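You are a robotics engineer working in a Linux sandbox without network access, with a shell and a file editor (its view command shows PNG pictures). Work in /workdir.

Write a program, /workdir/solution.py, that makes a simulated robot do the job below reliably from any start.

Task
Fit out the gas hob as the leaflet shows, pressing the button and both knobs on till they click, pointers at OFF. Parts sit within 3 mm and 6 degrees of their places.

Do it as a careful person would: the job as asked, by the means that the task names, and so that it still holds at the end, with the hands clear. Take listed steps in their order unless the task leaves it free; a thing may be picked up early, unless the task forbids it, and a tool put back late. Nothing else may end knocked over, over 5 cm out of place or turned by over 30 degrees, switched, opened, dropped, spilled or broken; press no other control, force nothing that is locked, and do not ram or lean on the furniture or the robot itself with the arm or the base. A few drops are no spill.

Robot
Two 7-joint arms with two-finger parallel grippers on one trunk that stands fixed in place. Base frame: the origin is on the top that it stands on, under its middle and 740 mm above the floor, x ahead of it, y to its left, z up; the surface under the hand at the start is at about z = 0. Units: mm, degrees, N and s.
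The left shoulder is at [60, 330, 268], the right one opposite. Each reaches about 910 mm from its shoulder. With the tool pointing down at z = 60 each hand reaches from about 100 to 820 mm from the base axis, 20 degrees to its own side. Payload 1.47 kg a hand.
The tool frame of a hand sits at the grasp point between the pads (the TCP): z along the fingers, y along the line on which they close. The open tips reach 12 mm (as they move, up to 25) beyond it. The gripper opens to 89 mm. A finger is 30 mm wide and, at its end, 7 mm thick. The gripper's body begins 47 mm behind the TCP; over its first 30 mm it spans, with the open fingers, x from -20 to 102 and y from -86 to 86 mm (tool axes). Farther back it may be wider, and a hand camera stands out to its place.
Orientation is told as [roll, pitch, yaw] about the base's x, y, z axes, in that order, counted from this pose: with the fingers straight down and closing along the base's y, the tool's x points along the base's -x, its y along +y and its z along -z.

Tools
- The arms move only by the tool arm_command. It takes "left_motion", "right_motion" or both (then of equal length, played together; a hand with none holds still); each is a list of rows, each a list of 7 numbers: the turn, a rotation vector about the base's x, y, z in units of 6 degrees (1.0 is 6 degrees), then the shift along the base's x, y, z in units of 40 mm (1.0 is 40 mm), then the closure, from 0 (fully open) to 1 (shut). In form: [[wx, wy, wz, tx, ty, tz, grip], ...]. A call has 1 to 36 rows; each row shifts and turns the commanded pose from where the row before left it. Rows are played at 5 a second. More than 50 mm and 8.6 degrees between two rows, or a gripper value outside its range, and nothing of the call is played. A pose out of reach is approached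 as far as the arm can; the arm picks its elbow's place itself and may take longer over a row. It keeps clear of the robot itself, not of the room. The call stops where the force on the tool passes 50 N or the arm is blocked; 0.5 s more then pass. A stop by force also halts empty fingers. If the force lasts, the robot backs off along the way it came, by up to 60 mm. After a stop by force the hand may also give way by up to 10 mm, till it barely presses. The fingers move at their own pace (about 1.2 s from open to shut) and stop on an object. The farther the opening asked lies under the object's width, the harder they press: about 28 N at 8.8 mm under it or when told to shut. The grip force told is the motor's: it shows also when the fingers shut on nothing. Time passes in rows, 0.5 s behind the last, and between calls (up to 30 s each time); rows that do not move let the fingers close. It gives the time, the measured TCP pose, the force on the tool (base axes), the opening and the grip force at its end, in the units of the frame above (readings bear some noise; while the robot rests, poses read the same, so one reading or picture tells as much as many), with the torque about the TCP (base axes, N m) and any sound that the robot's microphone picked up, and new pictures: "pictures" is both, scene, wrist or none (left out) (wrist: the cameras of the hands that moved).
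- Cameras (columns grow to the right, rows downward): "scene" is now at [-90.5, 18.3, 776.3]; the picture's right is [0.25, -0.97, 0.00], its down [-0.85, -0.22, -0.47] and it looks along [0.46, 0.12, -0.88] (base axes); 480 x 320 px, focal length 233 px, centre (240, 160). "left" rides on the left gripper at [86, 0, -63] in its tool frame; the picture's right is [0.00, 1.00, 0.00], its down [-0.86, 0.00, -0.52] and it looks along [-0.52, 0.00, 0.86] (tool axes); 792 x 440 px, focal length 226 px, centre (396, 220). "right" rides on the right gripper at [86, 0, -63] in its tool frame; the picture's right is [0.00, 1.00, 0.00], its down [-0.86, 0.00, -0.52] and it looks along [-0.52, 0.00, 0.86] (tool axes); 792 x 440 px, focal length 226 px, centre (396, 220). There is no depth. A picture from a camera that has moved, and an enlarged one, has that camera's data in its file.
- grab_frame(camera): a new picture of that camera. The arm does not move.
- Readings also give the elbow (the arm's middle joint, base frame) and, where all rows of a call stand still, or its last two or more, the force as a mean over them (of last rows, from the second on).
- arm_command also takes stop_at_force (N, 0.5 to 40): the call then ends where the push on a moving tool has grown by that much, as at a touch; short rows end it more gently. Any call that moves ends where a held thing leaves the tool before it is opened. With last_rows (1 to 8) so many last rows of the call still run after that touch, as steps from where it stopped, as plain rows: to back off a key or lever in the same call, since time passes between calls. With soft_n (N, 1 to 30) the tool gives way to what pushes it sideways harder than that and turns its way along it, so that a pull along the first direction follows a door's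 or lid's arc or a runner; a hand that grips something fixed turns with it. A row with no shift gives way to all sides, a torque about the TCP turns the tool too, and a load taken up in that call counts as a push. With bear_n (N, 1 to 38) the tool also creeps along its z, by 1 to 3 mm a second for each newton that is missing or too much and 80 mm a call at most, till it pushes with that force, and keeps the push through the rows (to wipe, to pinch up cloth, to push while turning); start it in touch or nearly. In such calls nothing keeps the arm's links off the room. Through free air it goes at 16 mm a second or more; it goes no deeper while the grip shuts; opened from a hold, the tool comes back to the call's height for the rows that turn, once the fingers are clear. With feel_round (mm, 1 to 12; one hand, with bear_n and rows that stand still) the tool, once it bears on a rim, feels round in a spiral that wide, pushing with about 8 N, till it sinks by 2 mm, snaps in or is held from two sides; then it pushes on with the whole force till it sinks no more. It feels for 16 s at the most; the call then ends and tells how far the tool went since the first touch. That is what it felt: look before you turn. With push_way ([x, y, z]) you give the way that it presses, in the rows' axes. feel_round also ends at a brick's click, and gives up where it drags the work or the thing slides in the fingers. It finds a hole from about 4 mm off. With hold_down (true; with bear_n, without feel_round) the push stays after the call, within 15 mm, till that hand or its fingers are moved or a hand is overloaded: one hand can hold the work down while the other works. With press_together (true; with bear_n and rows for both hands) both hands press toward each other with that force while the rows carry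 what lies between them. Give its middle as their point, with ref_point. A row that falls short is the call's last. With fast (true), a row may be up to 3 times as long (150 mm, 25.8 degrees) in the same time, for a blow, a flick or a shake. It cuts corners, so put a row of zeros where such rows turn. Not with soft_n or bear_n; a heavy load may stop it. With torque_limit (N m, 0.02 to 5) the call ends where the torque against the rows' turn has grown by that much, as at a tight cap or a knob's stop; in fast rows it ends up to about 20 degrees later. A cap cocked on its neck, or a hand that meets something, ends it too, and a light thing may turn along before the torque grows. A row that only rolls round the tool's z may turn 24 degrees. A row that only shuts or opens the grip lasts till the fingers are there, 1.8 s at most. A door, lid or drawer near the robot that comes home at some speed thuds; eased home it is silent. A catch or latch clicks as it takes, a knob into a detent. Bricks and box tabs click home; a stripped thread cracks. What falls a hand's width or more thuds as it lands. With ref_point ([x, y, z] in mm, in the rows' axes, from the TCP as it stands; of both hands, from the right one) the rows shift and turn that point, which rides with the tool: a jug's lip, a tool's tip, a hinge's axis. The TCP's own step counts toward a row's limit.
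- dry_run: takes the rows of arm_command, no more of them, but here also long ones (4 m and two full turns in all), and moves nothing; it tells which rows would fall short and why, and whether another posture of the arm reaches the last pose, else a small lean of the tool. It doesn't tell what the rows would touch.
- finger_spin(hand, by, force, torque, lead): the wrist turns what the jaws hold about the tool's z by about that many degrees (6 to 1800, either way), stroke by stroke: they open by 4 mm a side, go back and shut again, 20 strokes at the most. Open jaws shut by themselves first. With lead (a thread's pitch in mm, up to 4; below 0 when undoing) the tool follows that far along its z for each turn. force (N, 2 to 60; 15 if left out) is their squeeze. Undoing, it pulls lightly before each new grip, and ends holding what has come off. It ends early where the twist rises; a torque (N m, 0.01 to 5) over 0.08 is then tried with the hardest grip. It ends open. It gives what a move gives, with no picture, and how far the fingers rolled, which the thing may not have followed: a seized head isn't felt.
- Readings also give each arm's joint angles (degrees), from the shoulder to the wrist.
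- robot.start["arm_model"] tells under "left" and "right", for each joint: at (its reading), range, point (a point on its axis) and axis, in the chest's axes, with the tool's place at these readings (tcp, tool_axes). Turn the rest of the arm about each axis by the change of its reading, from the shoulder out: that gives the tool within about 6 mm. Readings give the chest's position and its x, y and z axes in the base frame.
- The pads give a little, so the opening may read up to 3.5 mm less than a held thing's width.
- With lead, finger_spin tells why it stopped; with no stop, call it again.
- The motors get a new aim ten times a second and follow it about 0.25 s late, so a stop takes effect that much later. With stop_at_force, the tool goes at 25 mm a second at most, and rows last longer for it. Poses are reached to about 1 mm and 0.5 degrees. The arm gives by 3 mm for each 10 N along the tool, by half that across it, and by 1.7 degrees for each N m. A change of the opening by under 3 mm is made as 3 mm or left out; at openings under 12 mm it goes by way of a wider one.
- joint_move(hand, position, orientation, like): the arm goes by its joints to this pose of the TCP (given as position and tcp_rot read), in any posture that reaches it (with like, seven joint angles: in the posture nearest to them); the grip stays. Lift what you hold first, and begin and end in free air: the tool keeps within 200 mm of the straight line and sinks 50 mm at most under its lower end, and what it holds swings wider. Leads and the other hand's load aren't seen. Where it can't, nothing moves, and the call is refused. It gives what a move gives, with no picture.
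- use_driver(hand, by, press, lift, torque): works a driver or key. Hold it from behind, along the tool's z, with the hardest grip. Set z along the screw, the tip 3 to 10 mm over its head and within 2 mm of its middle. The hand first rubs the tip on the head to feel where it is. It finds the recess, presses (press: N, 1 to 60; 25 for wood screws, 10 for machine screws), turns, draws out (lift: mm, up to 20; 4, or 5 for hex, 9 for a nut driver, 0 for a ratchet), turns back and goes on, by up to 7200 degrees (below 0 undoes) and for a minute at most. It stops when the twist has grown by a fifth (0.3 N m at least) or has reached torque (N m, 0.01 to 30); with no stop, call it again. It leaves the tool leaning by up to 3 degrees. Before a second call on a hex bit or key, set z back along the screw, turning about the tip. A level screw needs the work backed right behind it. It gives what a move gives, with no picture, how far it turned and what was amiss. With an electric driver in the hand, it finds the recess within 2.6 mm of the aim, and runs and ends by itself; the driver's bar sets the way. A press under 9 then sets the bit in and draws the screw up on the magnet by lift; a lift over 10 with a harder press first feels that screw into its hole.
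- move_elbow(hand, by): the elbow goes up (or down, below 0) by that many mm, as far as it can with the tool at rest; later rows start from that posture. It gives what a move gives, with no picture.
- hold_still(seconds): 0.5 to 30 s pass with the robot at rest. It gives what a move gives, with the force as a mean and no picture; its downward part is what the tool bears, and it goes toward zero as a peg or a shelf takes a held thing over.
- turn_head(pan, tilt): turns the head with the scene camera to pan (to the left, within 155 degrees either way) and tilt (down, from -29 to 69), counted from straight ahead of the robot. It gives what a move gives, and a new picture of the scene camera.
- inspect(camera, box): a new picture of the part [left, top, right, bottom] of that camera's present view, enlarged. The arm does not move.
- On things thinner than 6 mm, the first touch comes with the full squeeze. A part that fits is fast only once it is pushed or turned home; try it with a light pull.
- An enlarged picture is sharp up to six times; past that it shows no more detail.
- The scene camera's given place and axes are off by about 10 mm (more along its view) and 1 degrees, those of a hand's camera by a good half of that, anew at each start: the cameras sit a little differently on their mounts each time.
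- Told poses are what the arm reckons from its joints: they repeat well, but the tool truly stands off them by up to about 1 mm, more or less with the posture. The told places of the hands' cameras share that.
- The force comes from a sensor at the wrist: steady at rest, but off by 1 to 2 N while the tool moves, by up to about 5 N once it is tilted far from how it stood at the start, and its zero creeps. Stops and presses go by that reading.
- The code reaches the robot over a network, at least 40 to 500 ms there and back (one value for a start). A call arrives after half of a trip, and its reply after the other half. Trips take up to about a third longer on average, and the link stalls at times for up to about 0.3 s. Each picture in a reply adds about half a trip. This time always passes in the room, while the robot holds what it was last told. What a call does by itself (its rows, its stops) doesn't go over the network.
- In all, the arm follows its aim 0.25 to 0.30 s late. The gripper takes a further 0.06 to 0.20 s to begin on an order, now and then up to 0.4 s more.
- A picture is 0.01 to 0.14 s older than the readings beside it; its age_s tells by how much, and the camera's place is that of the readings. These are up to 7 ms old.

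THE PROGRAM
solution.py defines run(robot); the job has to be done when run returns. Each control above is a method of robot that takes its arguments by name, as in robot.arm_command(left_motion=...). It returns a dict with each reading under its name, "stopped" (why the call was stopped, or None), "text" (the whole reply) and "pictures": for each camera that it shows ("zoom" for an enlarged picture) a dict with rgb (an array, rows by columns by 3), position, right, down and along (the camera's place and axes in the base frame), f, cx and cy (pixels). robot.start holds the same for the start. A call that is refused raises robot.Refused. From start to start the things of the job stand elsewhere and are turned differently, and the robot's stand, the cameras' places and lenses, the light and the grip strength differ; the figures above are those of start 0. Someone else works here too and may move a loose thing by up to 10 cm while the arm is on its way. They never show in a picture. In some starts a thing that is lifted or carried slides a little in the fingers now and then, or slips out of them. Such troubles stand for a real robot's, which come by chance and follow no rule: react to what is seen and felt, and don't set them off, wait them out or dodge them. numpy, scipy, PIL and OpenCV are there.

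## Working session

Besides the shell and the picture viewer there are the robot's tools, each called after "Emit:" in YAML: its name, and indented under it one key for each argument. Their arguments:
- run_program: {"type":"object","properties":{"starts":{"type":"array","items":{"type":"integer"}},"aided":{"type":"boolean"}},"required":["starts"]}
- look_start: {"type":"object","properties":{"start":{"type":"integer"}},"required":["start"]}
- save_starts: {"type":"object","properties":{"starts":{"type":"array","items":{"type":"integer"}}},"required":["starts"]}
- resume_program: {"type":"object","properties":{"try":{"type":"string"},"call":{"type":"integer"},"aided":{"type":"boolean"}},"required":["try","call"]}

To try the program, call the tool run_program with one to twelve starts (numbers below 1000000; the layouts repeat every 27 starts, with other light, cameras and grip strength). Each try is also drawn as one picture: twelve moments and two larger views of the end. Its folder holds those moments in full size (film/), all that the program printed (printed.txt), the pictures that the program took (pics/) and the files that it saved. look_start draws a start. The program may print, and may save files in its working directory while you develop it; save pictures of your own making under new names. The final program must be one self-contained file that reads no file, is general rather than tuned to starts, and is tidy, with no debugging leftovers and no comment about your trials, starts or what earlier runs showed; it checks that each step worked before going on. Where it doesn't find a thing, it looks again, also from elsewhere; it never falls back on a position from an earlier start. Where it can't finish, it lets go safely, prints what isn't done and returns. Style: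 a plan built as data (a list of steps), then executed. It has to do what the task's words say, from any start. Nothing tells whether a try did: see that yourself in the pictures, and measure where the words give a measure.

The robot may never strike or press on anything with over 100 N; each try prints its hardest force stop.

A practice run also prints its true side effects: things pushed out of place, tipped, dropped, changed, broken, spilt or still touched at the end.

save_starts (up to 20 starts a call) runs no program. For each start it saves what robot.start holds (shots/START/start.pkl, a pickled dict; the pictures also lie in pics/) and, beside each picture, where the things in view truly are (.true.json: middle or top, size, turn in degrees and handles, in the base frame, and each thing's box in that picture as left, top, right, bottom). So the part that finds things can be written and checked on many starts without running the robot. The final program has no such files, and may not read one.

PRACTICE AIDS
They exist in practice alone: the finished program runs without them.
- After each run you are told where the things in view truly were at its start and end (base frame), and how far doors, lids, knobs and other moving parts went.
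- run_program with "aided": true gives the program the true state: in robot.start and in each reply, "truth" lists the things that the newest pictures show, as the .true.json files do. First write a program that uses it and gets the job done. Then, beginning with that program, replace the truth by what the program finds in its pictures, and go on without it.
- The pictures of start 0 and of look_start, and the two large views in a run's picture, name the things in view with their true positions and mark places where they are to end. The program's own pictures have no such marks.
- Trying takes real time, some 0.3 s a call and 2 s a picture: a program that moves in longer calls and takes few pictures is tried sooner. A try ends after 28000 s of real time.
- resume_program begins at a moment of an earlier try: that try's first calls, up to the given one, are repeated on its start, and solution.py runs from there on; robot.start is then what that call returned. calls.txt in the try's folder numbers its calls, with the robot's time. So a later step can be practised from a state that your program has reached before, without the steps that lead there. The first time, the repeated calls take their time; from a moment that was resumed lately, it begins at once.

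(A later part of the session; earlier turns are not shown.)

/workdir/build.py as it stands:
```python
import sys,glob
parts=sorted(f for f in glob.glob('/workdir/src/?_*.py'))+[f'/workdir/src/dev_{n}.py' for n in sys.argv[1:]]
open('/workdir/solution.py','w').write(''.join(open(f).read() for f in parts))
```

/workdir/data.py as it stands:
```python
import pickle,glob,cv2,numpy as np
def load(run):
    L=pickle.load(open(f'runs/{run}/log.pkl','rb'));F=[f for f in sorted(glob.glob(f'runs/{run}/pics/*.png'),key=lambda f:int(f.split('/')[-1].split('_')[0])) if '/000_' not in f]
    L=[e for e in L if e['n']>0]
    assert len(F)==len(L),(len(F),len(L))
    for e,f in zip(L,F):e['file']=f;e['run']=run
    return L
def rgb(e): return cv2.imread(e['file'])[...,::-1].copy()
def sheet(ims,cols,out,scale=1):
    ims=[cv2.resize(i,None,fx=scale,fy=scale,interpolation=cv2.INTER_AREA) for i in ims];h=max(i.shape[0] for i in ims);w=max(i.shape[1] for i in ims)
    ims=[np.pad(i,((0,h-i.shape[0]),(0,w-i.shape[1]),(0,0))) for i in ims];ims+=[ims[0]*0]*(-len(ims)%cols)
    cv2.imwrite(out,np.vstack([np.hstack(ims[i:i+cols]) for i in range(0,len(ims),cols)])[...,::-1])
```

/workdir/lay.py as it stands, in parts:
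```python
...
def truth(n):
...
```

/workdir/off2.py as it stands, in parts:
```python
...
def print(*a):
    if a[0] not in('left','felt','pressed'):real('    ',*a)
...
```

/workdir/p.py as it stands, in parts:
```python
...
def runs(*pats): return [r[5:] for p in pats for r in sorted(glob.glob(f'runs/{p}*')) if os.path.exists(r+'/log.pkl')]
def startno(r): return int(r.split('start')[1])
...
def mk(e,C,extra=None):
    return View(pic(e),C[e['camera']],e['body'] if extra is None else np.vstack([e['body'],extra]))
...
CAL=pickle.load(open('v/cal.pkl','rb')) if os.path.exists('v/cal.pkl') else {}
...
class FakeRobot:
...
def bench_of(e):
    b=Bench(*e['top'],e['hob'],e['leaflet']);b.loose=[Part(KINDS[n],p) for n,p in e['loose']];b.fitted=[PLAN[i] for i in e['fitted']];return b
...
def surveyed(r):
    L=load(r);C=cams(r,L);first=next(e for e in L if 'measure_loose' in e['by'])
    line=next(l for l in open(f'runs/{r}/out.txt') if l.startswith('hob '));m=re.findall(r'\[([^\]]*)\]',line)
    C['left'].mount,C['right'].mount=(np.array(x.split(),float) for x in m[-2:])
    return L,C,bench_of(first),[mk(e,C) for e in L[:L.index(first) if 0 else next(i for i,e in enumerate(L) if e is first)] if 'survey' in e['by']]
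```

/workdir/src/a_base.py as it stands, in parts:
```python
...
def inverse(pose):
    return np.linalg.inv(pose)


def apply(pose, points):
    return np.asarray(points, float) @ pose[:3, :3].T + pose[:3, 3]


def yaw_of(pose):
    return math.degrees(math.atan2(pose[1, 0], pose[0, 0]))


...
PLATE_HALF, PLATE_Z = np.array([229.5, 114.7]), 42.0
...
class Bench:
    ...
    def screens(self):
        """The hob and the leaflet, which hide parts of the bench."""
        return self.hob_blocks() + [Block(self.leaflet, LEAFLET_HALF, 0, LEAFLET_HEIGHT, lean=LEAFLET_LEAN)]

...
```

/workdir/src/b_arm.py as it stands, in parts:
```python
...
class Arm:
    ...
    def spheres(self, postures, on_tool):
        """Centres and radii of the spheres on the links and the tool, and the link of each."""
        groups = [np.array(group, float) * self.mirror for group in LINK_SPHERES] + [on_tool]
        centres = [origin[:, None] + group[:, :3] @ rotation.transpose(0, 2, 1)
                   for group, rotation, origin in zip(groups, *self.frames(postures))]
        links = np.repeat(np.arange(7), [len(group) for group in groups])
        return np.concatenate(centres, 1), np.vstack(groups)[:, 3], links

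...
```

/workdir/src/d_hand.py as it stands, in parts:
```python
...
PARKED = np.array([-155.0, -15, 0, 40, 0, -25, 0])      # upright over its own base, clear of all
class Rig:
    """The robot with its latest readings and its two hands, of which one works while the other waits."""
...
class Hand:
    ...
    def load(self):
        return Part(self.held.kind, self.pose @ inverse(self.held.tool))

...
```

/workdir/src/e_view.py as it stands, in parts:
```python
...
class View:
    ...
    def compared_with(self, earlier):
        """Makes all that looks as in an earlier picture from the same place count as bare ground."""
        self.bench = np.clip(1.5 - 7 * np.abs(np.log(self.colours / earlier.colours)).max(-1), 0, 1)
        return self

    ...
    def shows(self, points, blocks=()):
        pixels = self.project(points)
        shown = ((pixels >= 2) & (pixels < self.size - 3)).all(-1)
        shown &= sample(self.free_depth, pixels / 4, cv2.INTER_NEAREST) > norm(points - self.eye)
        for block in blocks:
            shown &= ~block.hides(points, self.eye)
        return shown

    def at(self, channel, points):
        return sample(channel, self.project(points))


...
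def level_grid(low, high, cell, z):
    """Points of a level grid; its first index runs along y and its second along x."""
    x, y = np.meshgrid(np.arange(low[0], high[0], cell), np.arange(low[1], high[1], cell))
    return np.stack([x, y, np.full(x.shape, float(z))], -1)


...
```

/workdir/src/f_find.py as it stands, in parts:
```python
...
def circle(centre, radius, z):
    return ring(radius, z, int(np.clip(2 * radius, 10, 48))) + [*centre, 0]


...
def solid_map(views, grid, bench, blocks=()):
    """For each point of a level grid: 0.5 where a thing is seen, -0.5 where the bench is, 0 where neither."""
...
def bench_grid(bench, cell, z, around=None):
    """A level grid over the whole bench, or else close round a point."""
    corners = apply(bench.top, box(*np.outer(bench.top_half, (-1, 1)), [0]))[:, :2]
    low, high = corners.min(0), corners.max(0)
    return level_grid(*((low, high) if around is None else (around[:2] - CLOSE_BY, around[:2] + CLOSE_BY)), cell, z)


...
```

```bash
cd /workdir && cat > hl.sh <<'E'
#!/bin/bash
for d in "$@"; do echo "### $d"; grep -v "REFUSED\|on seat True\|home True\|^UPSET\|^== [^u]\|heard: snap\|SLID" $d/out.txt | sed 's/burner //; s/\.0\b//g; s/\. \+/ /g; s/\.\]/]/g; s/; the commanded pose is now the measured one//; s/  */ /g' | cut -c1-${W:-170} | head -${N:-70}; done
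E
chmod +x hl.sh; ./hl.sh runs/031*
```

```text
### runs/031_start0
hob [305.8 206.4] -89.2 leaflet [662.9 216.3] parts 9 [-1.5 -1 1.4 -0.2 0.3 0.6] [-0.8 1.7 6.9 0.1 0.5 0.3]
== upset small crown hob call 51
 move left 0 [ 127 -104 10] 
 examined [297 190] pic 23 3 -> [307 164 56] tilt 154 0.30 0.37 6s
 examined [569 231] pic 30 3 -> [579 238 23] tilt 91 0.28 0.34 7s
 examined [-39 139] pic 33 3 -> [-60 161 24] tilt 95 0.10 0.11 6s
 examined [-43 235] pic 36 3 -> [-58 232 24] tilt 86 0.09 0.10 6s
 examined [-39 75] pic 38 2 -> [-60 67 23] tilt 91 0.10 0.11 4s
 examined [165 539] pic 41 3 -> [150 561 21] tilt 145 0.19 0.22 6s
 examined [ 245 -193] pic 44 3 -> [ 244 -206 23] tilt 88 0.10 0.11 6s
 examined [297 219] pic 51 3 -> [276 243 43] tilt 1 0.33 0.41 6s
 examined [273 251] pic 54 3 -> [276 243 52] tilt 180 0.94 1.17 6s
 move right 57 [276 243 52] (array([123., 162]), 90) TILT 180
 examined [133 162] pic 57 3 -> [133 162 23] tilt 90 0.82 1.02 ([133, 162, 23], 90) 6s
 move right 48 [133 162 23] (array([133., 162]), 0) TILT 90
 move right 0 [133 162 10] 
== upset large crown toss call 216
SETBACK no place to drop it
 move left 0 [260 517 10] 
 264 525.2 arm_command left [303.2, 342.5, 77.5] [0.3, -0.3, -179.6] w 58 the left went: [-0.7, 0.9, -0.5]
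== upset small cap toss call 267
SETBACK no place to drop it
 move left 0 [ 144 -153 8] 
== upset large cap hob call 311
 move left 0 [315 646 8] 
 examined [234 117] pic 96 3 -> [251 124 50] tilt 0 0.85 0.85 ([251, 123, 50], 0) 3s
 move left 0 [251 124 50] 
== upset pan support hob call 355
 move left 0 [491 574 24] 
 examined [342 141] pic 109 3 -> [357 132 66] tilt 16 0.84 0.84 ([357, 131, 66], 16) 11s
 move left -11 [357 132 66] TILT 16
== upset pan support hob call 399
 move left 0 [ 399 -221 24] 
 examined [313 383] pic 122 3 -> [314 395 53] tilt 17 0.79 0.79 ([314, 395, 54], 17) 10s
 move left -2 [314 395 53] TILT 17
== upset knob toss call 443
SETBACK no place to drop it
 move left 0 [393 -71 12] 
 483 865.8 arm_command left [379.8, 24.6, 77.7] [-0.2, -0.1, 136.8] w 36 the left went: [-0.8, 1.6, -9.7] sank
 491 881.4 arm_command left [381, 24, 93.3] [-0.3, -0.3, 136.8] w 0 stopped in row 19 (left hand): touch; 
== upset knob hob call 495
 move left 0 [153 583 12] 
 examined [286 257] pic 148 3 -> [291 252 60] tilt 90 0.16 0.16 1s
 examined [265 499] pic 155 3 -> [265 499 12] tilt 0 0.00 0.00 0s
 examined [569 227] pic 158 3 -> [585 231 18] tilt 90 0.26 0.27 2s
 examined [-43 247] pic 161 3 -> [-44 229 18] tilt 90 0.07 0.07 2s
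 examined [-39 75] pic 163 2 -> [-14 92 41] tilt 57 0.11 0.11 1s
 examined [ 245 -197] pic 166 3 -> [ 230 -211 18] tilt 90 0.17 0.17 1s
 examined [129 899] pic 169 3 -> [129 899 12] tilt 0 0.00 0.00 0s
 examined [-75 907] pic 179 3 -> [-94 936 18] tilt 90 0.11 0.11 1s
 examined [-71 983] pic 182 3 -> [-98 995 18] tilt 90 0.16 0.16 1s
 examined [ 593 1011] pic 182 0 -> [ 593 1011 12] tilt 0 0.00 0.00 0s
 examined [ 85 -569] pic 185 3 -> [ 71 -591 47] tilt 81 0.10 0.10 1s
 examined [313 467] pic 191 3 -> [319 448 25] tilt 94 0.05 0.05 1s
 examined [ 465 1003] pic 193 2 -> [ 480 1027 18] tilt 112 0.17 0.17 1s
 examined [ 229 -565] pic 196 3 -> [ 240 -585 44] tilt 86 0.08 0.08 1s
 examined [ 145 -569] pic 199 3 -> [ 159 -597 18] tilt 89 0.18 0.18 1s
 examined [ 5 -157] pic 205 3 -> [ 5 -157 12] tilt 0 0.00 0.00 0s
 examined [ 185 -501] pic 208 3 -> [ 185 -501 12] tilt 0 0.00 0.00 0s
 examined [ 177 -545] pic 211 3 -> [ 201 -556 18] tilt 90 0.04 0.04 0s
 examined [353 471] pic 217 3 -> [344 426 60] tilt 90 0.10 0.10 1s
 examined [365 999] pic 220 3 -> [ 369 1008 18] tilt 90 0.11 0.11 1s
 examined [ 605 -557] pic 223 3 -> [ 601 -568 18] tilt 88 0.17 0.17 1s
 examined [ 713 -553] pic 226 3 -> [ 684 -565 18] tilt 88 0.14 0.16 1s
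 examined [ 789 -545] pic 227 1 -> [ 761 -564 18] tilt 89 0.32 0.37 0s
HARNESS LIMIT
Not done: front knob, pointer at OFF; spark button
real s 1738 cpu 181
### runs/031_start10
hob [269.4 394.6] -83.8 leaflet [531.6 428.7] parts 9 [-3.7 5.3 8.5 0.6 0.4 -0.6] [-4.1 4 -7.8 -0.4 -0.7 0.2]
== upset small crown toss call 55
 74 135.6 arm_command right [114.3, 153.8, 119.1] [0, 57.1, -89.8] w 28 stopped in row 8 (right hand): the held thing left the tool
SETBACK the small crown slipped out of the fingers
 examined [114 168] pic 22 3 -> [114 132 23] tilt 90 0.08 0.09 4s
 examined [114 104] pic 29 3 -> [113 101 10] tilt 180 0.85 1.06 6s
 move left 57 [113 101 10] (array([208., -61]), 90) TILT 180
 examined [203 -52] pic 32 3 -> [216 -72 23] tilt 90 0.13 0.14 ([224, -87, 10], 0) 6s
 examined [226 -84] pic 39 3 -> [224 -87 10] tilt 0 0.86 1.07 ([224, -87, 10], 0) 6s
 move left 0 [224 -87 10] 
== upset large crown hob call 169
 move left 0 [257 719 10] 
 examined [223 439] pic 54 3 -> [223 439 52] tilt 0 0.85 1.05 ([223, 439, 52], 0) 6s
 move left 0 [223 439 52] 
 218 408.9 arm_command left [255.2, 528.3, 76.8] [-0.6, -0.3, -159.4] w 60 the left went: [-0.3, -0.7, -1.6]
== upset small cap toss call 221
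SETBACK no place to drop it
 move right 0 [193 52 8] 
== upset large cap side call 273
 295 531.1 arm_command left [129.7, 735.3, 90.7] [0, -33.1, -89.8] w 36.5 stopped in row 13 (left hand): the held thing left the tool
SETBACK the large cap slipped out of the fingers
 examined [130 715] pic 79 3 -> [122 694 8] tilt 0 0.81 0.81 ([122, 694, 8], 0) 3s
 move left 0 [122 694 8] 
== upset pan support hob call 326
 move left 0 [595 78 24] 
 examined [254 322] pic 94 3 -> [261 318 68] tilt 2 0.85 0.85 ([261, 318, 69], 2) 11s
 move right 0 [261 318 68] TILT 2
== upset pan support hob call 382
 move left 0 [427 750 24] 
 examined [277 555] pic 107 3 -> [273 559 56] tilt 12 0.80 0.80 ([274, 560, 57], 12) 11s
 move left -12 [273 559 56] TILT 12
== upset knob toss call 433
SETBACK no place to drop it
 move right 0 [332 65 12] 
 479 822.8 arm_command right [360.4, 220.2, 77.5] [-0.2, 0.1, -99.2] w 35.5 the right went: [-0.7, -1.7, -9.8] sank
 on seat False knob 1.7 mm 0.4 deg 0.87 1.00 pic 125
== upset knob toss call 489
SETBACK no place to drop it
 move left 0 [120 819 12] 
 544 932.2 arm_command left [287.7, 211.5, 93.5] [0.3, 0, 156.5] w 0 stopped in row 18 (left hand): touch; 
== upset spark button hob call 548
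 move right 0 [394 134 9] 
 examined [247 354] pic 146 3 -> [263 358 53] tilt 91 0.20 0.24 1s
 examined [434 348] pic 154 4 -> [449 346 11] tilt 90 0.18 0.21 2s
 examined [426 244] pic 157 3 -> [412 233 2] tilt 100 0.24 0.24 1s
 examined [442 468] pic 160 3 -> [428 468 11] tilt 90 0.17 0.17 1s
 examined [450 568] pic 163 3 -> [435 566 12] tilt 100 0.24 0.24 1s
 examined [454 624] pic 166 3 -> [436 623 -0] tilt 103 0.21 0.21 1s
 examined [274 712] pic 169 3 -> [274 712 9] tilt 0 0.00 0.00 0s
 examined [274 448] pic 176 3 -> [279 450 53] tilt 90 0.19 0.21 ([242, 446, 53], 90) 1s
 examined [230 648] pic 182 3 -> [233 638 9] tilt 0 0.00 0.00 1s
 examined [-114 692] pic 185 3 -> [-122 698 11] tilt 90 0.06 0.06 1s
 examined [-134 968] pic 188 3 -> [-165 970 11] tilt 90 0.07 0.07 1s
 examined [ 346 1168] pic 188 0 -> [ 346 1168 9] tilt 0 0.00 0.00 0s
 examined [ 58 1176] pic 188 0 -> [ 58 1176 9] tilt 0 0.00 0.00 0s
 examined [438 364] pic 194 3 -> [452 382 44] tilt 83 0.20 0.22 1s
 examined [434 300] pic 197 3 -> [450 315 11] tilt 90 0.23 0.26 1s
 examined [442 432] pic 200 3 -> [473 433 11] tilt 91 0.20 0.21 1s
 examined [446 496] pic 203 3 -> [465 508 11] tilt 90 0.38 0.38 1s
 examined [-22 500] pic 209 3 -> [-22 500 9] tilt 0 0.00 0.00 0s
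 examined [ -2 140] pic 215 3 -> [ -2 140 9] tilt 0 0.00 0.00 0s
 examined [766 -72] pic 217 2 -> [770 -85 9] tilt 0 0.04 0.05 0s
 examined [ 474 1216] pic 217 0 -> [ 474 1216 9] tilt 0 0.00 0.00 0s
 examined [ 598 1228] pic 217 0 -> [ 598 1228 9] tilt 0 0.00 0.00 0s
 examined [190 652] pic 223 3 -> [195 616 9] tilt 180 0.00 0.00 0s
 examined [-66 264] pic 226 3 -> [-78 261 9] tilt 0 0.03 0.03 1s
 examined [-62 220] pic 229 3 -> [-85 212 11] tilt 90 0.06 0.06 1s
 examined [-58 172] pic 232 3 -> [-75 149 11] tilt 90 0.05 0.05 1s
 examined [-54 136] pic 235 3 -> [-73 127 11] tilt 90 0.04 0.05 1s
 examined [-90 520] pic 238 3 -> [-107 530 11] tilt 90 0.04 0.05 1s
### runs/031_start3
hob [323.4 104.5] -85.7 leaflet [659.9 105.8] parts 9 [ -1.5 1.2 -12.5 -0.1 0 -0.1] [ 0.6 5.4 -12.8 0.1 -0.1 -0.5]
== upset small crown toss call 53
SETBACK no place to drop it
 move left 0 [ 157 -165 10] 
== upset large crown hob call 95
 move left 0 [ 99 460 10] 
 examined [293 139] pic 35 3 -> [292 137 52] tilt 0 0.83 1.04 ([293, 137, 52], 0) 7s
 move left 0 [292 137 52] 
== upset small cap toss call 145
 163 311.6 arm_command right [227.3, -265.6, 118.8] [-0.1, 56.7, -44.9] w 34.9 stopped in row 8 (right hand): the held thing left the tool
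SETBACK the small cap slipped out of the fingers
 examined [ 217 -256] pic 47 3 -> [ 201 -263 8] tilt 0 0.92 0.92 ([201, -263, 8], 0) 3s
 move left 0 [ 201 -263 8] 
 189 365.7 arm_command left [201.4, -262.1, 38.6] [0.2, -0.2, 104.5] w 62.4 left SHORT: row 6 (row 6: the arm would meet the robot's body; short by 5 mm and 0 degrees)
small cap on its crown: the fingers did not get hold of the small cap
 examined [ 201 -262] pic 52 3 -> [ 201 -263 8] tilt 0 0.96 0.96 ([201, -263, 8], 0) 3s
 move left 0 [ 201 -263 8] 
== upset large cap hob call 221
 move right 0 [ 55 133 8] 
 examined [339 49] pic 67 3 -> [360 21 53] tilt 10 0.78 0.78 ([360, 21, 52], 10) 3s
 move right 8 [360 21 53] TILT 10
== upset pan support hob call 273
 move right 0 [ 482 -246 24] 
 examined [362 27] pic 80 3 -> [376 34 66] tilt 17 0.80 0.80 ([377, 34, 66], 17) 11s
 move right -12 [376 34 66] TILT 17
== upset pan support hob call 316
 move left 0 [486 479 24] 
 examined [338 228] pic 93 3 -> [339 231 66] tilt 0 0.92 0.92 ([339, 231, 66], 0) 11s
 move left 0 [339 231 66] 
== upset knob hob call 365
 move left 0 [ 335 -267 12] 
 examined [337 49] pic 106 3 -> [331 61 60] tilt 90 0.42 0.44 ([332, 63, 94], 90) 2s
 examined [564 105] pic 113 3 -> [575 126 30] tilt 95 0.26 0.26 2s
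 examined [ 252 -183] pic 116 3 -> [ 244 -192 18] tilt 90 0.16 0.16 2s
 examined [284 389] pic 119 3 -> [284 389 12] tilt 0 0.00 0.00 0s
 examined [-64 541] pic 122 3 -> [-72 567 18] tilt 88 0.11 0.12 1s
 examined [196 721] pic 125 3 -> [196 721 12] tilt 0 0.00 0.00 0s
 examined [ 304 -639] pic 128 3 -> [ 304 -639 12] tilt 0 0.00 0.00 0s
 examined [312 145] pic 135 3 -> [304 145 70] tilt 89 0.26 0.26 1s
 examined [308 -87] pic 138 3 -> [323 -87 44] tilt 94 0.14 0.14 1s
 examined [764 461] pic 142 1 -> [780 474 18] tilt 90 0.19 0.19 0s
 examined [ 788 -471] pic 144 2 -> [ 797 -453 31] tilt 124 0.29 0.29 1s
 examined [764 589] pic 145 1 -> [775 570 18] tilt 89 0.19 0.19 1s
 examined [ 244 -683] pic 148 3 -> [ 234 -697 18] tilt 90 0.08 0.09 1s
 examined [ 140 -687] pic 151 3 -> [ 149 -716 18] tilt 89 0.14 0.14 1s
 examined [568 33] pic 157 3 -> [578 24 18] tilt 90 0.20 0.20 2s
 examined [568 -43] pic 160 3 -> [579 -28 19] tilt 83 0.30 0.30 1s
 examined [568 257] pic 163 3 -> [577 281 35] tilt 89 0.26 0.27 2s
 examined [300 373] pic 166 3 -> [305 340 18] tilt 90 0.08 0.08 1s
 examined [ 792 -171] pic 167 1 -> [ 796 -157 19] tilt 121 0.28 0.28 0s
 examined [764 517] pic 169 2 -> [781 523 18] tilt 91 0.09 0.09 1s
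 examined [568 -3] pic 175 3 -> [578 -13 18] tilt 89 0.28 0.29 1s
 examined [568 -59] pic 178 3 -> [576 -74 19] tilt 84 0.26 0.29 2s
 examined [ 796 -247] pic 179 1 -> [ 799 -248 17] tilt 123 0.26 0.26 1s
 examined [ 804 -375] pic 181 2 -> [ 810 -380 18] tilt 89 0.13 0.13 1s
 examined [ 796 -427] pic 186 2 -> [ 813 -426 18] tilt 90 0.17 0.17 1s
 examined [756 605] pic 187 1 -> [769 588 20] tilt 122 0.28 0.28 0s
 examined [ 104 -691] pic 190 3 -> [ 123 -714 20] tilt 99 0.21 0.21 1s
 examined [ 660 -667] pic 193 3 -> [ 692 -679 19] tilt 87 0.21 0.21 1s
 662 1332.8 joint_move left [184.8, 1067.1, 678.3] [-71.9, 6.1, 172.3] w 88.4 stopped (left hand): the force on the tool passed its limit at 131 N (the readings are from 
 examined [668 769] pic 196 3 -> [668 769 12] tilt 0 0.00 0.00 0s
HARNESS LIMIT
Not done: rear knob, pointer at OFF; front knob, pointer at OFF; spark button
real s 1459 cpu 118
### runs/031_start4
hob [384.5 405.5] -128.4 leaflet [662.6 195.4] parts 9 [-1.4 -7.6 13.3 -0.6 -0 0.5] [-2.8 -0.1 -5.1 -0 0.8 -0.2]
== upset small crown side call 54
 examined [111 155] pic 23 3 -> [112 150 23] tilt 90 0.75 0.93 ([112, 151, 23], 90) 7s
 move right 57 [112 150 23] (array([263., 117]), 0) TILT 90
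 move left 0 [263 117 10] 
== upset large crown hob call 134
 move left 0 [429 737 10] 
 examined [347 322] pic 38 3 -> [348 321 54] tilt 6 0.72 0.89 ([348, 321, 54], 6) 6s
 move left -2 [348 321 54] TILT 6
== upset small cap hob call 178
 move left 0 [356 70 8] 
 examined [385 530] pic 51 3 -> [381 499 49] tilt 88 0.27 0.30 ([376, 486, 53], 172) 2s
 examined [590 263] pic 58 3 -> [596 281 18] tilt 104 0.15 0.16 3s
 examined [838 503] pic 59 1 -> [916 494 -11] tilt 146 0.60 0.60 1s
 NO MOVE
 examined [916 494] pic 59 0 -> [916 494 8] tilt 0 0.00 0.00 0s
 examined [838 523] pic 61 1 -> [840 531 42] tilt 37 0.32 0.32 1s
 examined [854 395] pic 62 1 -> [895 384 9] tilt 34 0.52 0.52 1s
 examined [794 427] pic 64 2 -> [775 423 23] tilt 94 0.31 0.31 2s
 examined [586 627] pic 67 3 -> [555 641 20] tilt 35 0.33 0.33 3s
 examined [298 643] pic 70 3 -> [318 625 23] tilt 90 0.26 0.27 2s
 examined [306 807] pic 73 3 -> [265 796 23] tilt 90 0.07 0.08 1s
 examined [442 651] pic 80 3 -> [456 642 65] tilt 90 0.13 0.14 2s
 examined [378 487] pic 83 3 -> [376 486 53] tilt 171 0.68 0.81 ([376, 486, 53], 172) 3s
 move right 48 [376 486 53] (array([274., 72]), 90) TILT 171
 examined [267 68] pic 86 3 -> [242 51 3] tilt 0 0.90 0.90 3s
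 move left 0 [242 51 3] 
== upset large cap toss call 330
SETBACK no place to drop it
 move left 0 [567 686 8] 
== upset pan support hob call 371
 move left 0 [291 -97 24] 
 examined [380 337] pic 113 3 -> [398 318 65] tilt 24 0.82 0.82 ([399, 318, 65], 24) 11s
 move left -16 [398 318 65] TILT 24
== upset pan support hob call 416
 move left 12 [823 487 24] 
 examined [507 495] pic 126 3 -> [504 495 66] tilt 0 0.91 0.91 ([504, 495, 66], 0) 10s
 move left 0 [504 495 66] 
== upset knob hob call 463
 move left 0 [325 625 12] 
 examined [412 525] pic 139 3 -> [406 505 54] tilt 180 0.67 0.79 ([406, 505, 54], 180) 1s
 move left 0 [468 511 66] (array([324., -27]), 0) 
 move left 0 [406 505 54] (array([278., 565]), 180) TILT 180
 move left 0 [324 -27 24] 
pan support over the large burner: the pan support is no longer where it was
 move left 0 [ 355 -100 24] 
pan support over the large burner: the pan support is no longer where it was
 move left 0 [ 360 -111 24] 
 examined [278 565] pic 155 3 -> [279 565 12] tilt 180 0.88 1.09 ([279, 565, 12], 180) 2s
 move left 0 [167 82 12] 
 580 955.4 arm_command left [326.8, 217.5, 77.4] [-0.1, 0.4, 171.3] w 35.9 the left went: [-1, -0.6, -9.1] sank
 588 969.1 arm_command left [327.9, 218.8, 93.8] [0, -0.1, 171.3] w 0 stopped in row 17 (left hand): touch; 
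== upset knob hob call 592
 move left 57 [279 565 12] (array([284., 575]), 90) TILT 180
SETBACK no place to drop it
 examined [279 565] pic 167 3 -> [279 565 12] tilt 180 0.88 1.08 2s
 move left 57 [279 565 12] (array([284., 575]), 90) TILT 180
 examined [278 565] pic 170 3 -> [280 565 18] tilt 90 0.99 1.08 ([280, 565, 18], 90) 2s
 move left -33 [280 565 18] (array([278., 565]), 0) TILT 90
 examined [278 565] pic 173 3 -> [278 566 12] tilt 0 0.88 0.88 ([278, 566, 12], 0) 1s
 move left 0 [278 566 12] 
 682 1142.4 arm_command left [268.9, 264.1, 77.5] [-0.3, 0.1, 111.3] w 35.9 the left went: [-0.7, 0.8, -8.8] sank
 690 1156.2 arm_command left [270.7, 263.3, 93.6] [-0.2, -0.1, 111.3] w 0 stopped in row 17 (left hand): touch; 
== upset spark button hob call 694
 move left 0 [49 94 9] 
 examined [376 311] pic 189 3 -> [376 303 51] tilt 0 0.67 0.83 ([376, 303, 51], 0) 1s
 move left 0 [358 373 66] (array([324., -27]), 0) 
 move right 0 [376 303 51] (array([237., 140]), 0) 
 move left 0 [324 -27 24] 
 move left 0 [237 140 9] 
```

```bash
cd /workdir && grep -n "131 N" -B3 -A2 runs/031_start3/out.txt | cut -c1-260; cat > x.py <<'E'
from p import *
L=load('031_start3')
e=L[-1];print(e['top'][0][:2,3],yaw_of(e['top'][0]),e['top'][1]);print(apply(inverse(e['top'][0]),[184.8,1067.1,678.3]))
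for i in range(190,len(L)):print(i,L[i]['n'],L[i]['camera'],L[i]['tool'][:3,3])
sheet([rgb(L[i]) for i in (0,1,2)]+[cv2.resize(cv2.imread(sorted(glob.glob('runs/031_start3/film/*'))[-1])[...,::-1],(480,320))],2,'v/a.png',1.3)
E
python3 x.py
```

```text
88-   examined [756. 605.] pic 187 1 -> [769. 588.  20.] tilt 122 0.28 0.28 0s
89-   examined [ 104. -691.] pic 190 3 -> [ 123. -714.   20.] tilt 99 0.21 0.21 1s
90-   examined [ 660. -667.] pic 193 3 -> [ 692. -679.   19.] tilt 87 0.21 0.21 1s
91:   662 1332.8 joint_move left [184.8, 1067.1, 678.3] [-71.9, 6.1, 172.3] w 88.4 stopped (left hand): the force on the tool passed its limit at 131 N (the readings are from after the stop); the commanded pose is now the measured one
92-   examined [668. 769.] pic 196 3 -> [668. 769.  12.] tilt 0 0.00 0.00 0s
93-HARNESS LIMIT
[367.33 103.65] 92.36624789237976 [809.27 434.05]
[970.16 142.59 678.3 ]
190 650 right [ 104.8 -691.   141.7]
191 653 right [ 660.8 -667.1  141.7]
192 655 right [ 660.  -666.9  142. ]
193 657 right [ 660.3 -667.   141.9]
194 665 left [652.5 708.9 139.6]
195 667 left [619.5 733.9 141.1]
196 669 left [608.4 772.8 141.9]
197 672 left [360.3 330.5 399.4]
```

View /workdir/v/a.png

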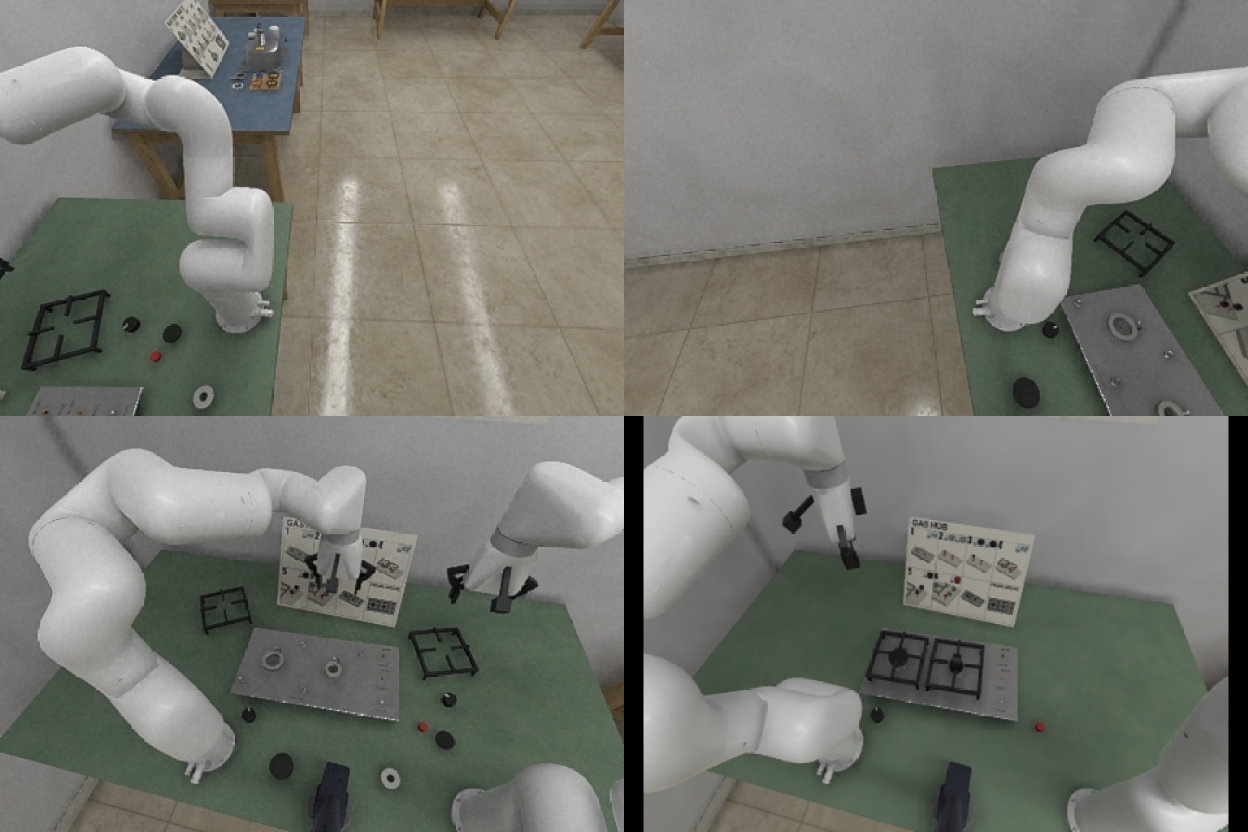

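```bash
cd /workdir && cat > x.py <<'E'
from p import *
seen={}
for r in runs('0'):
    try: L=pickle.load(open(f'runs/{r}/log.pkl','rb'))
    except Exception: continue
    if L and isinstance(L[-1],dict) and 'top' in L[-1] and L[-1]['top'][0] is not None: seen[startno(r)%27]=(r,L[-1]['top'])
for k,c in CAL.items(): seen.setdefault(startno(k)%27,(k,(c['top'],c['top_half'])))
for n in sorted(seen):
    r,(top,half)=seen[n];rig=Rig(FakeRobot(n),Bench(top,half))
    def ext(S): q=apply(inverse(top),S[:,:3]);return (half[0]-(np.abs(q[:,0])+S[:,3]).max()).round()
    print(n,r,round(yaw_of(top)),half.round(),'base',apply(inverse(top),[0,0,0])[:2].round(),'room at start',ext(rig.spheres()),'parked',min(ext(h.spheres(PARKED)) for h in rig.hands),'parts',round(half[0]-max(abs(apply(inverse(top),t['centre'])[0]) for t in lay.truth(n))))
E
python3 x.py; cat > src/dev_room.py <<'E'


def run(robot):
    for pan in (-130, -65, 0, 65, 130):
        robot.turn_head(pan=pan, tilt=12)
E
python3 build.py room
```

```text
0 031_start0 92 [806. 428.] base [-203.  366.] room at start 169.0 parked 150.0 parts 367
1 027_start1 92 [821. 436.] base [-96. 366.] room at start 295.0 parked 272.0 parts 318
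2 030_start2 96 [822. 436.] base [-105.  367.] room at start 290.0 parked 260.0 parts 381
3 031_start3 92 [809. 434.] base [-88. 371.] room at start 129.0 parked 267.0 parts 438
4 031_start4 49 [778. 427.] base [-523.  106.] room at start -36.0 parked -60.0 parts 358
5 022_start5 86 [828. 462.] base [-269.  332.] room at start 174.0 parked 116.0 parts 407
6 022_start6 40 [816. 428.] base [-595.  156.] room at start -33.0 parked -46.0 parts 369
7 030_start7 140 [793. 414.] base [459. 169.] room at start 76.0 parked 63.0 parts 327
8 030_start8 90 [798. 437.] base [-308.  346.] room at start 101.0 parked 41.0 parts 385
9 030_start9 45 [782. 421.] base [-540.  182.] room at start -35.0 parked -54.0 parts 352
10 031_start10 95 [799. 426.] base [-388.  356.] room at start 17.0 parked -46.0 parts 381
11 022_start11 42 [799. 435.] base [-572.  106.] room at start -36.0 parked -50.0 parts 349
12 022_start12 85 [797. 426.] base [-296.  332.] room at start 117.0 parked 60.0 parts 365
13 022_start13 88 [821. 440.] base [-195.  365.] room at start 238.0 parked 178.0 parts 345
14 022_start14 92 [808. 435.] base [-238.  322.] room at start 178.0 parked 116.0 parts 328
15 022_start15 93 [800. 424.] base [-144.  360.] room at start 264.0 parked 202.0 parts 407
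16 027_start16 39 [781. 420.] base [-486.  147.] room at start 45.0 parked 34.0 parts 353
17 027_start17 43 [788. 431.] base [-489.  129.] room at start 32.0 parked 16.0 parts 328
18 027_start18 87 [796. 436.] base [-300.  364.] room at start 110.0 parked 51.0 parts 359
19 027_start19 39 [807. 436.] base [-564.  116.] room at start -8.0 parked -19.0 parts 406
20 027_start20 84 [799. 426.] base [-285.  336.] room at start 132.0 parked 75.0 parts 328
```

Emit:
run_program:
  starts: [3,4,7,10]
  aided: true

```text
start 3: the program ran to its end; ended at 12 s after 5 calls; force stops 0; side effects: none; picture: runs/032_start3/film.png
truly, at the start (base frame, mm): gas hob middle [324.0, 105.0, 33.0], turned -86.0 degrees; large burner cap middle [56.0, 133.0, 8.0], turned 143.0 degrees; pan support middle [487.0, 480.0, 24.0], turned -148.0 degrees; small burner crown middle [93.0, -127.0, 10.0], turned -85.0 degrees; small burner cap middle [218.0, -255.0, 8.0], turned -90.0 degrees; pan support middle [482.0, -246.0, 24.0], turned 110.0 degrees; hob knob middle [156.0, 258.0, 12.0], turned -71.0 degrees; hob knob middle [332.0, -268.0, 12.0], turned -31.0 degrees; spark button middle [239.0, -200.0, 9.0], turned -22.0 degrees; gas hob leaflet middle [659.0, 106.0, 133.0], turned -91.0 degrees
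truly, at the end (base frame, mm): gas hob middle [324.0, 105.0, 33.0], turned -86.0 degrees; pan support middle [487.0, 480.0, 24.0], turned -148.0 degrees; pan support middle [482.0, -246.0, 24.0], turned 110.0 degrees; hob knob middle [332.0, -268.0, 12.0], turned -31.0 degrees; gas hob leaflet middle [659.0, 106.0, 133.0], turned -91.0 degrees

start 4: the program ran to its end; ended at 11 s after 5 calls; force stops 0; side effects: none; picture: runs/032_start4/film.png
truly, at the start (base frame, mm): gas hob middle [385.0, 406.0, 33.0], turned -129.0 degrees; large burner crown middle [430.0, 737.0, 10.0], turned 108.0 degrees; large burner cap middle [548.0, 644.0, 8.0], turned 140.0 degrees; pan support middle [825.0, 486.0, 24.0], turned -115.0 degrees; small burner crown middle [105.0, 203.0, 10.0], turned 154.0 degrees; small burner cap middle [356.0, 70.0, 8.0], turned -89.0 degrees; pan support middle [290.0, -97.0, 24.0], turned 106.0 degrees; hob knob middle [326.0, 625.0, 12.0], turned -37.0 degrees; hob knob middle [167.0, 81.0, 12.0], turned 154.0 degrees; spark button middle [49.0, 94.0, 9.0], turned 2.0 degrees; gas hob leaflet middle [662.0, 196.0, 133.0], turned -130.0 degrees
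truly, at the end (base frame, mm): gas hob middle [385.0, 406.0, 33.0], turned -129.0 degrees; large burner crown middle [430.0, 737.0, 10.0], turned 108.0 degrees; large burner cap middle [548.0, 644.0, 8.0], turned 140.0 degrees; pan support middle [825.0, 486.0, 24.0], turned -115.0 degrees; small burner cap middle [356.0, 70.0, 8.0], turned -89.0 degrees; pan support middle [290.0, -97.0, 24.0], turned 106.0 degrees; hob knob middle [326.0, 625.0, 12.0], turned -37.0 degrees; gas hob leaflet middle [662.0, 196.0, 133.0], turned -130.0 degrees

start 7: the program ran to its end; ended at 10 s after 5 calls; force stops 0; side effects: none; picture: runs/032_start7/film.png
truly, at the start (base frame, mm): gas hob middle [469.0, -329.0, 33.0], turned 53.0 degrees; large burner crown middle [304.0, -223.0, 10.0], turned -137.0 degrees; large burner cap middle [121.0, -51.0, 8.0], turned 107.0 degrees; pan support middle [343.0, 177.0, 24.0], turned 164.0 degrees; small burner crown middle [655.0, -658.0, 10.0], turned 2.0 degrees; small burner cap middle [725.0, -501.0, 8.0], turned -78.0 degrees; pan support middle [832.0, -328.0, 24.0], turned -31.0 degrees; hob knob middle [236.0, -80.0, 12.0], turned 66.0 degrees; hob knob middle [594.0, -476.0, 12.0], turned -122.0 degrees; spark button middle [635.0, -439.0, 9.0], turned -13.0 degrees; gas hob leaflet middle [676.0, -2.0, 133.0], turned -40.0 degrees
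truly, at the end (base frame, mm): gas hob middle [469.0, -329.0, 33.0], turned 53.0 degrees; large burner crown middle [304.0, -223.0, 10.0], turned -137.0 degrees; pan support middle [343.0, 177.0, 24.0], turned 164.0 degrees; small burner crown middle [655.0, -658.0, 10.0], turned 2.0 degrees; small burner cap middle [725.0, -501.0, 8.0], turned -78.0 degrees; pan support middle [832.0, -328.0, 24.0], turned -31.0 degrees; hob knob middle [236.0, -80.0, 12.0], turned 66.0 degrees; hob knob middle [594.0, -476.0, 12.0], turned -122.0 degrees; spark button middle [635.0, -439.0, 9.0], turned -13.0 degrees; gas hob leaflet middle [676.0, -2.0, 133.0], turned -40.0 degrees

start 10: the program ran to its end; ended at 11 s after 5 calls; force stops 0; side effects: none; picture: runs/032_start10/film.png
truly, at the start (base frame, mm): gas hob middle [269.0, 395.0, 33.0], turned -84.0 degrees; large burner crown middle [257.0, 719.0, 10.0], turned -65.0 degrees; large burner cap middle [38.0, 673.0, 8.0], turned -171.0 degrees; pan support middle [427.0, 750.0, 24.0], turned 178.0 degrees; small burner crown middle [114.0, 168.0, 10.0], turned 166.0 degrees; small burner cap middle [201.0, 63.0, 8.0], turned 61.0 degrees; pan support middle [595.0, 79.0, 24.0], turned 55.0 degrees; hob knob middle [97.0, 819.0, 12.0], turned 6.0 degrees; hob knob middle [324.0, 73.0, 12.0], turned -141.0 degrees; spark button middle [394.0, 133.0, 9.0], turned -127.0 degrees; gas hob leaflet middle [531.0, 428.0, 133.0], turned -94.0 degrees
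truly, at the end (base frame, mm): gas hob middle [269.0, 395.0, 33.0], turned -84.0 degrees; large burner crown middle [257.0, 719.0, 10.0], turned -65.0 degrees; large burner cap middle [38.0, 673.0, 8.0], turned -171.0 degrees; pan support middle [427.0, 750.0, 24.0], turned 178.0 degrees; small burner cap middle [201.0, 63.0, 8.0], turned 61.0 degrees; pan support middle [595.0, 79.0, 24.0], turned 55.0 degrees; hob knob middle [97.0, 819.0, 12.0], turned 6.0 degrees; hob knob middle [324.0, 73.0, 12.0], turned -141.0 degrees; spark button middle [394.0, 133.0, 9.0], turned -127.0 degrees; gas hob leaflet middle [531.0, 428.0, 133.0], turned -94.0 degrees
```

```bash
cd /workdir && cat > x.py <<'E'
from data import *
sheet([cv2.imread(f)[...,::-1] for d in sorted(glob.glob('runs/032*')) for f in sorted(glob.glob(d+'/pics/*scene.png'))[:0:-1]],5,'v/a.png',.7)
E
python3 x.py
```

```text
(no output)
```

View /workdir/v/a.png

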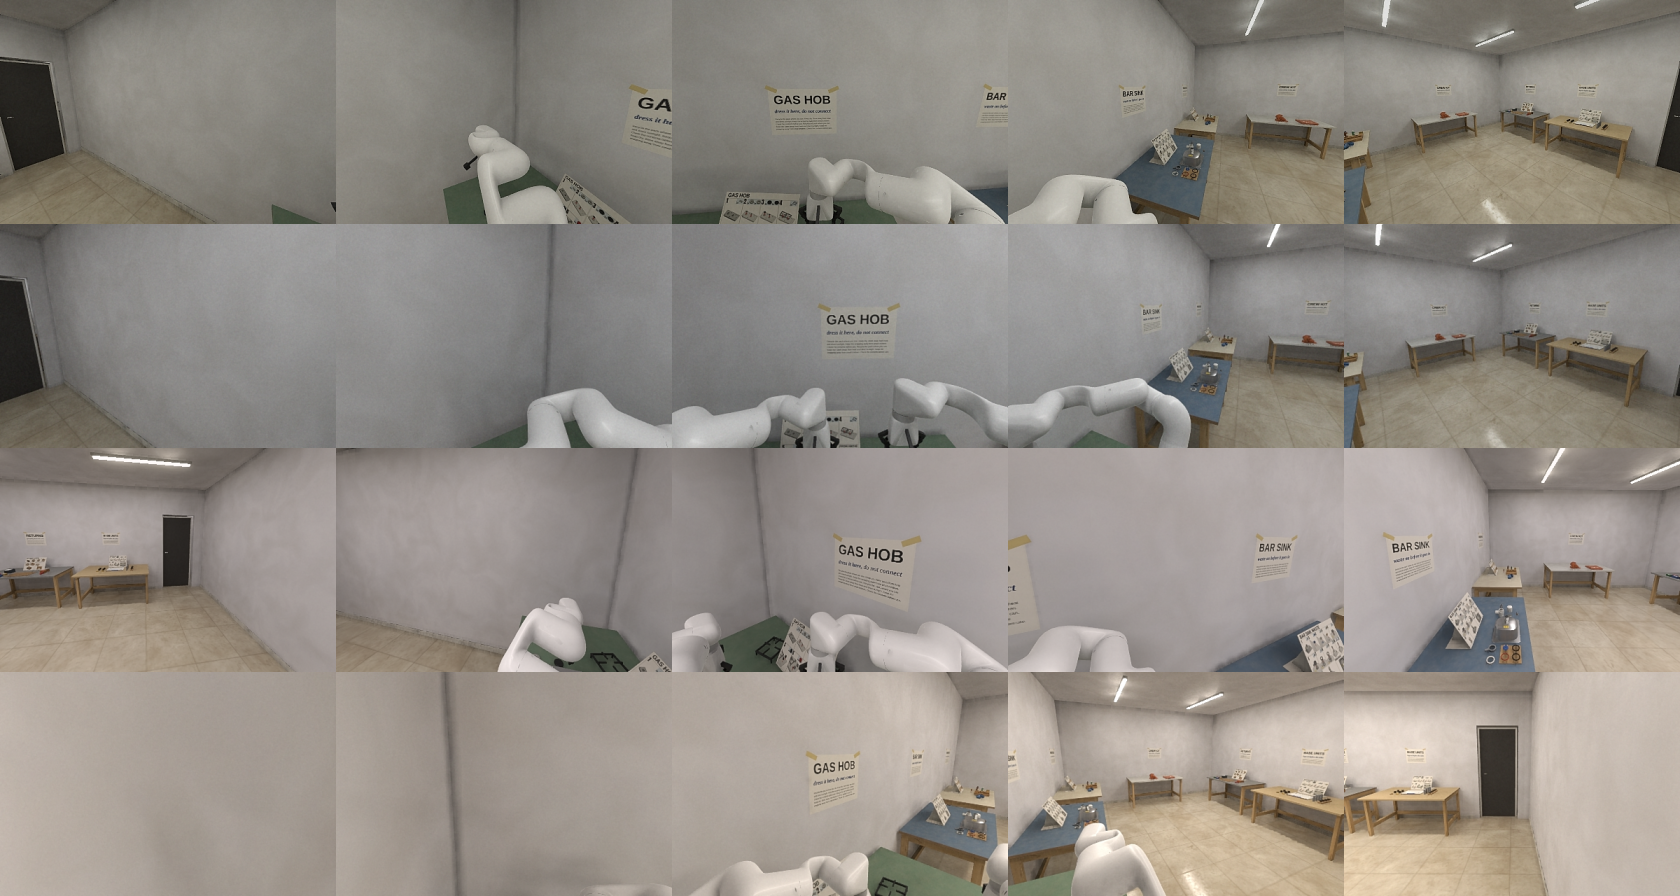

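```bash
cd /workdir && cat > x.py <<'E'
from p import *
ims=[];ims2=[]
for r,i0,true in (('031_start0',148,(279,111,60)),('031_start10',146,(242,446,53)),('031_start3',106,(332,63,94))):
    L,C,_,SV=surveyed(r);b=bench_of(L[i0]);cam=L[i0]['camera']
    W=[(i,e) for i,e in enumerate(L) if i>i0 and e['by'][0]=='wide' and 'spin' not in e['by']][:8]
    V=[mk(e,C) for i,e in W[:4]];g=bench_grid(b,4,14);s=solid_map(V,g,b,b.screens())
    ims.append(np.repeat(((s.T+.5)*255).astype('u1')[...,None],3,2))
    H=[mk(e,C) for i,e in W[4:]]
    H=[h.compared_with(min(SV,key=lambda v:np.abs(v.told-h.told).sum())) for h in H]
    g=apply(b.hob,level_grid(-PLATE_HALF,PLATE_HALF,1,56));s=solid_map(H,g,b,b.screens())
    col=np.max([h.at(h.colours,g)*h.shows(g)[...,None] for h in H],0)
    for im in (np.repeat(((s+.5)*255).astype('u1')[...,None],3,2),col.clip(0,255).astype('u1')):
        im=np.ascontiguousarray(im);cv2.circle(im,tuple((apply(inverse(b.hob),true)[:2]+PLATE_HALF).astype(int).tolist()),26,(255,255,0));ims.append(im)
    ims2.append(rgb(W[4][1]))
sheet(ims,3,'v/a.png')
E
python3 x.py
```

```text
(no output)
```

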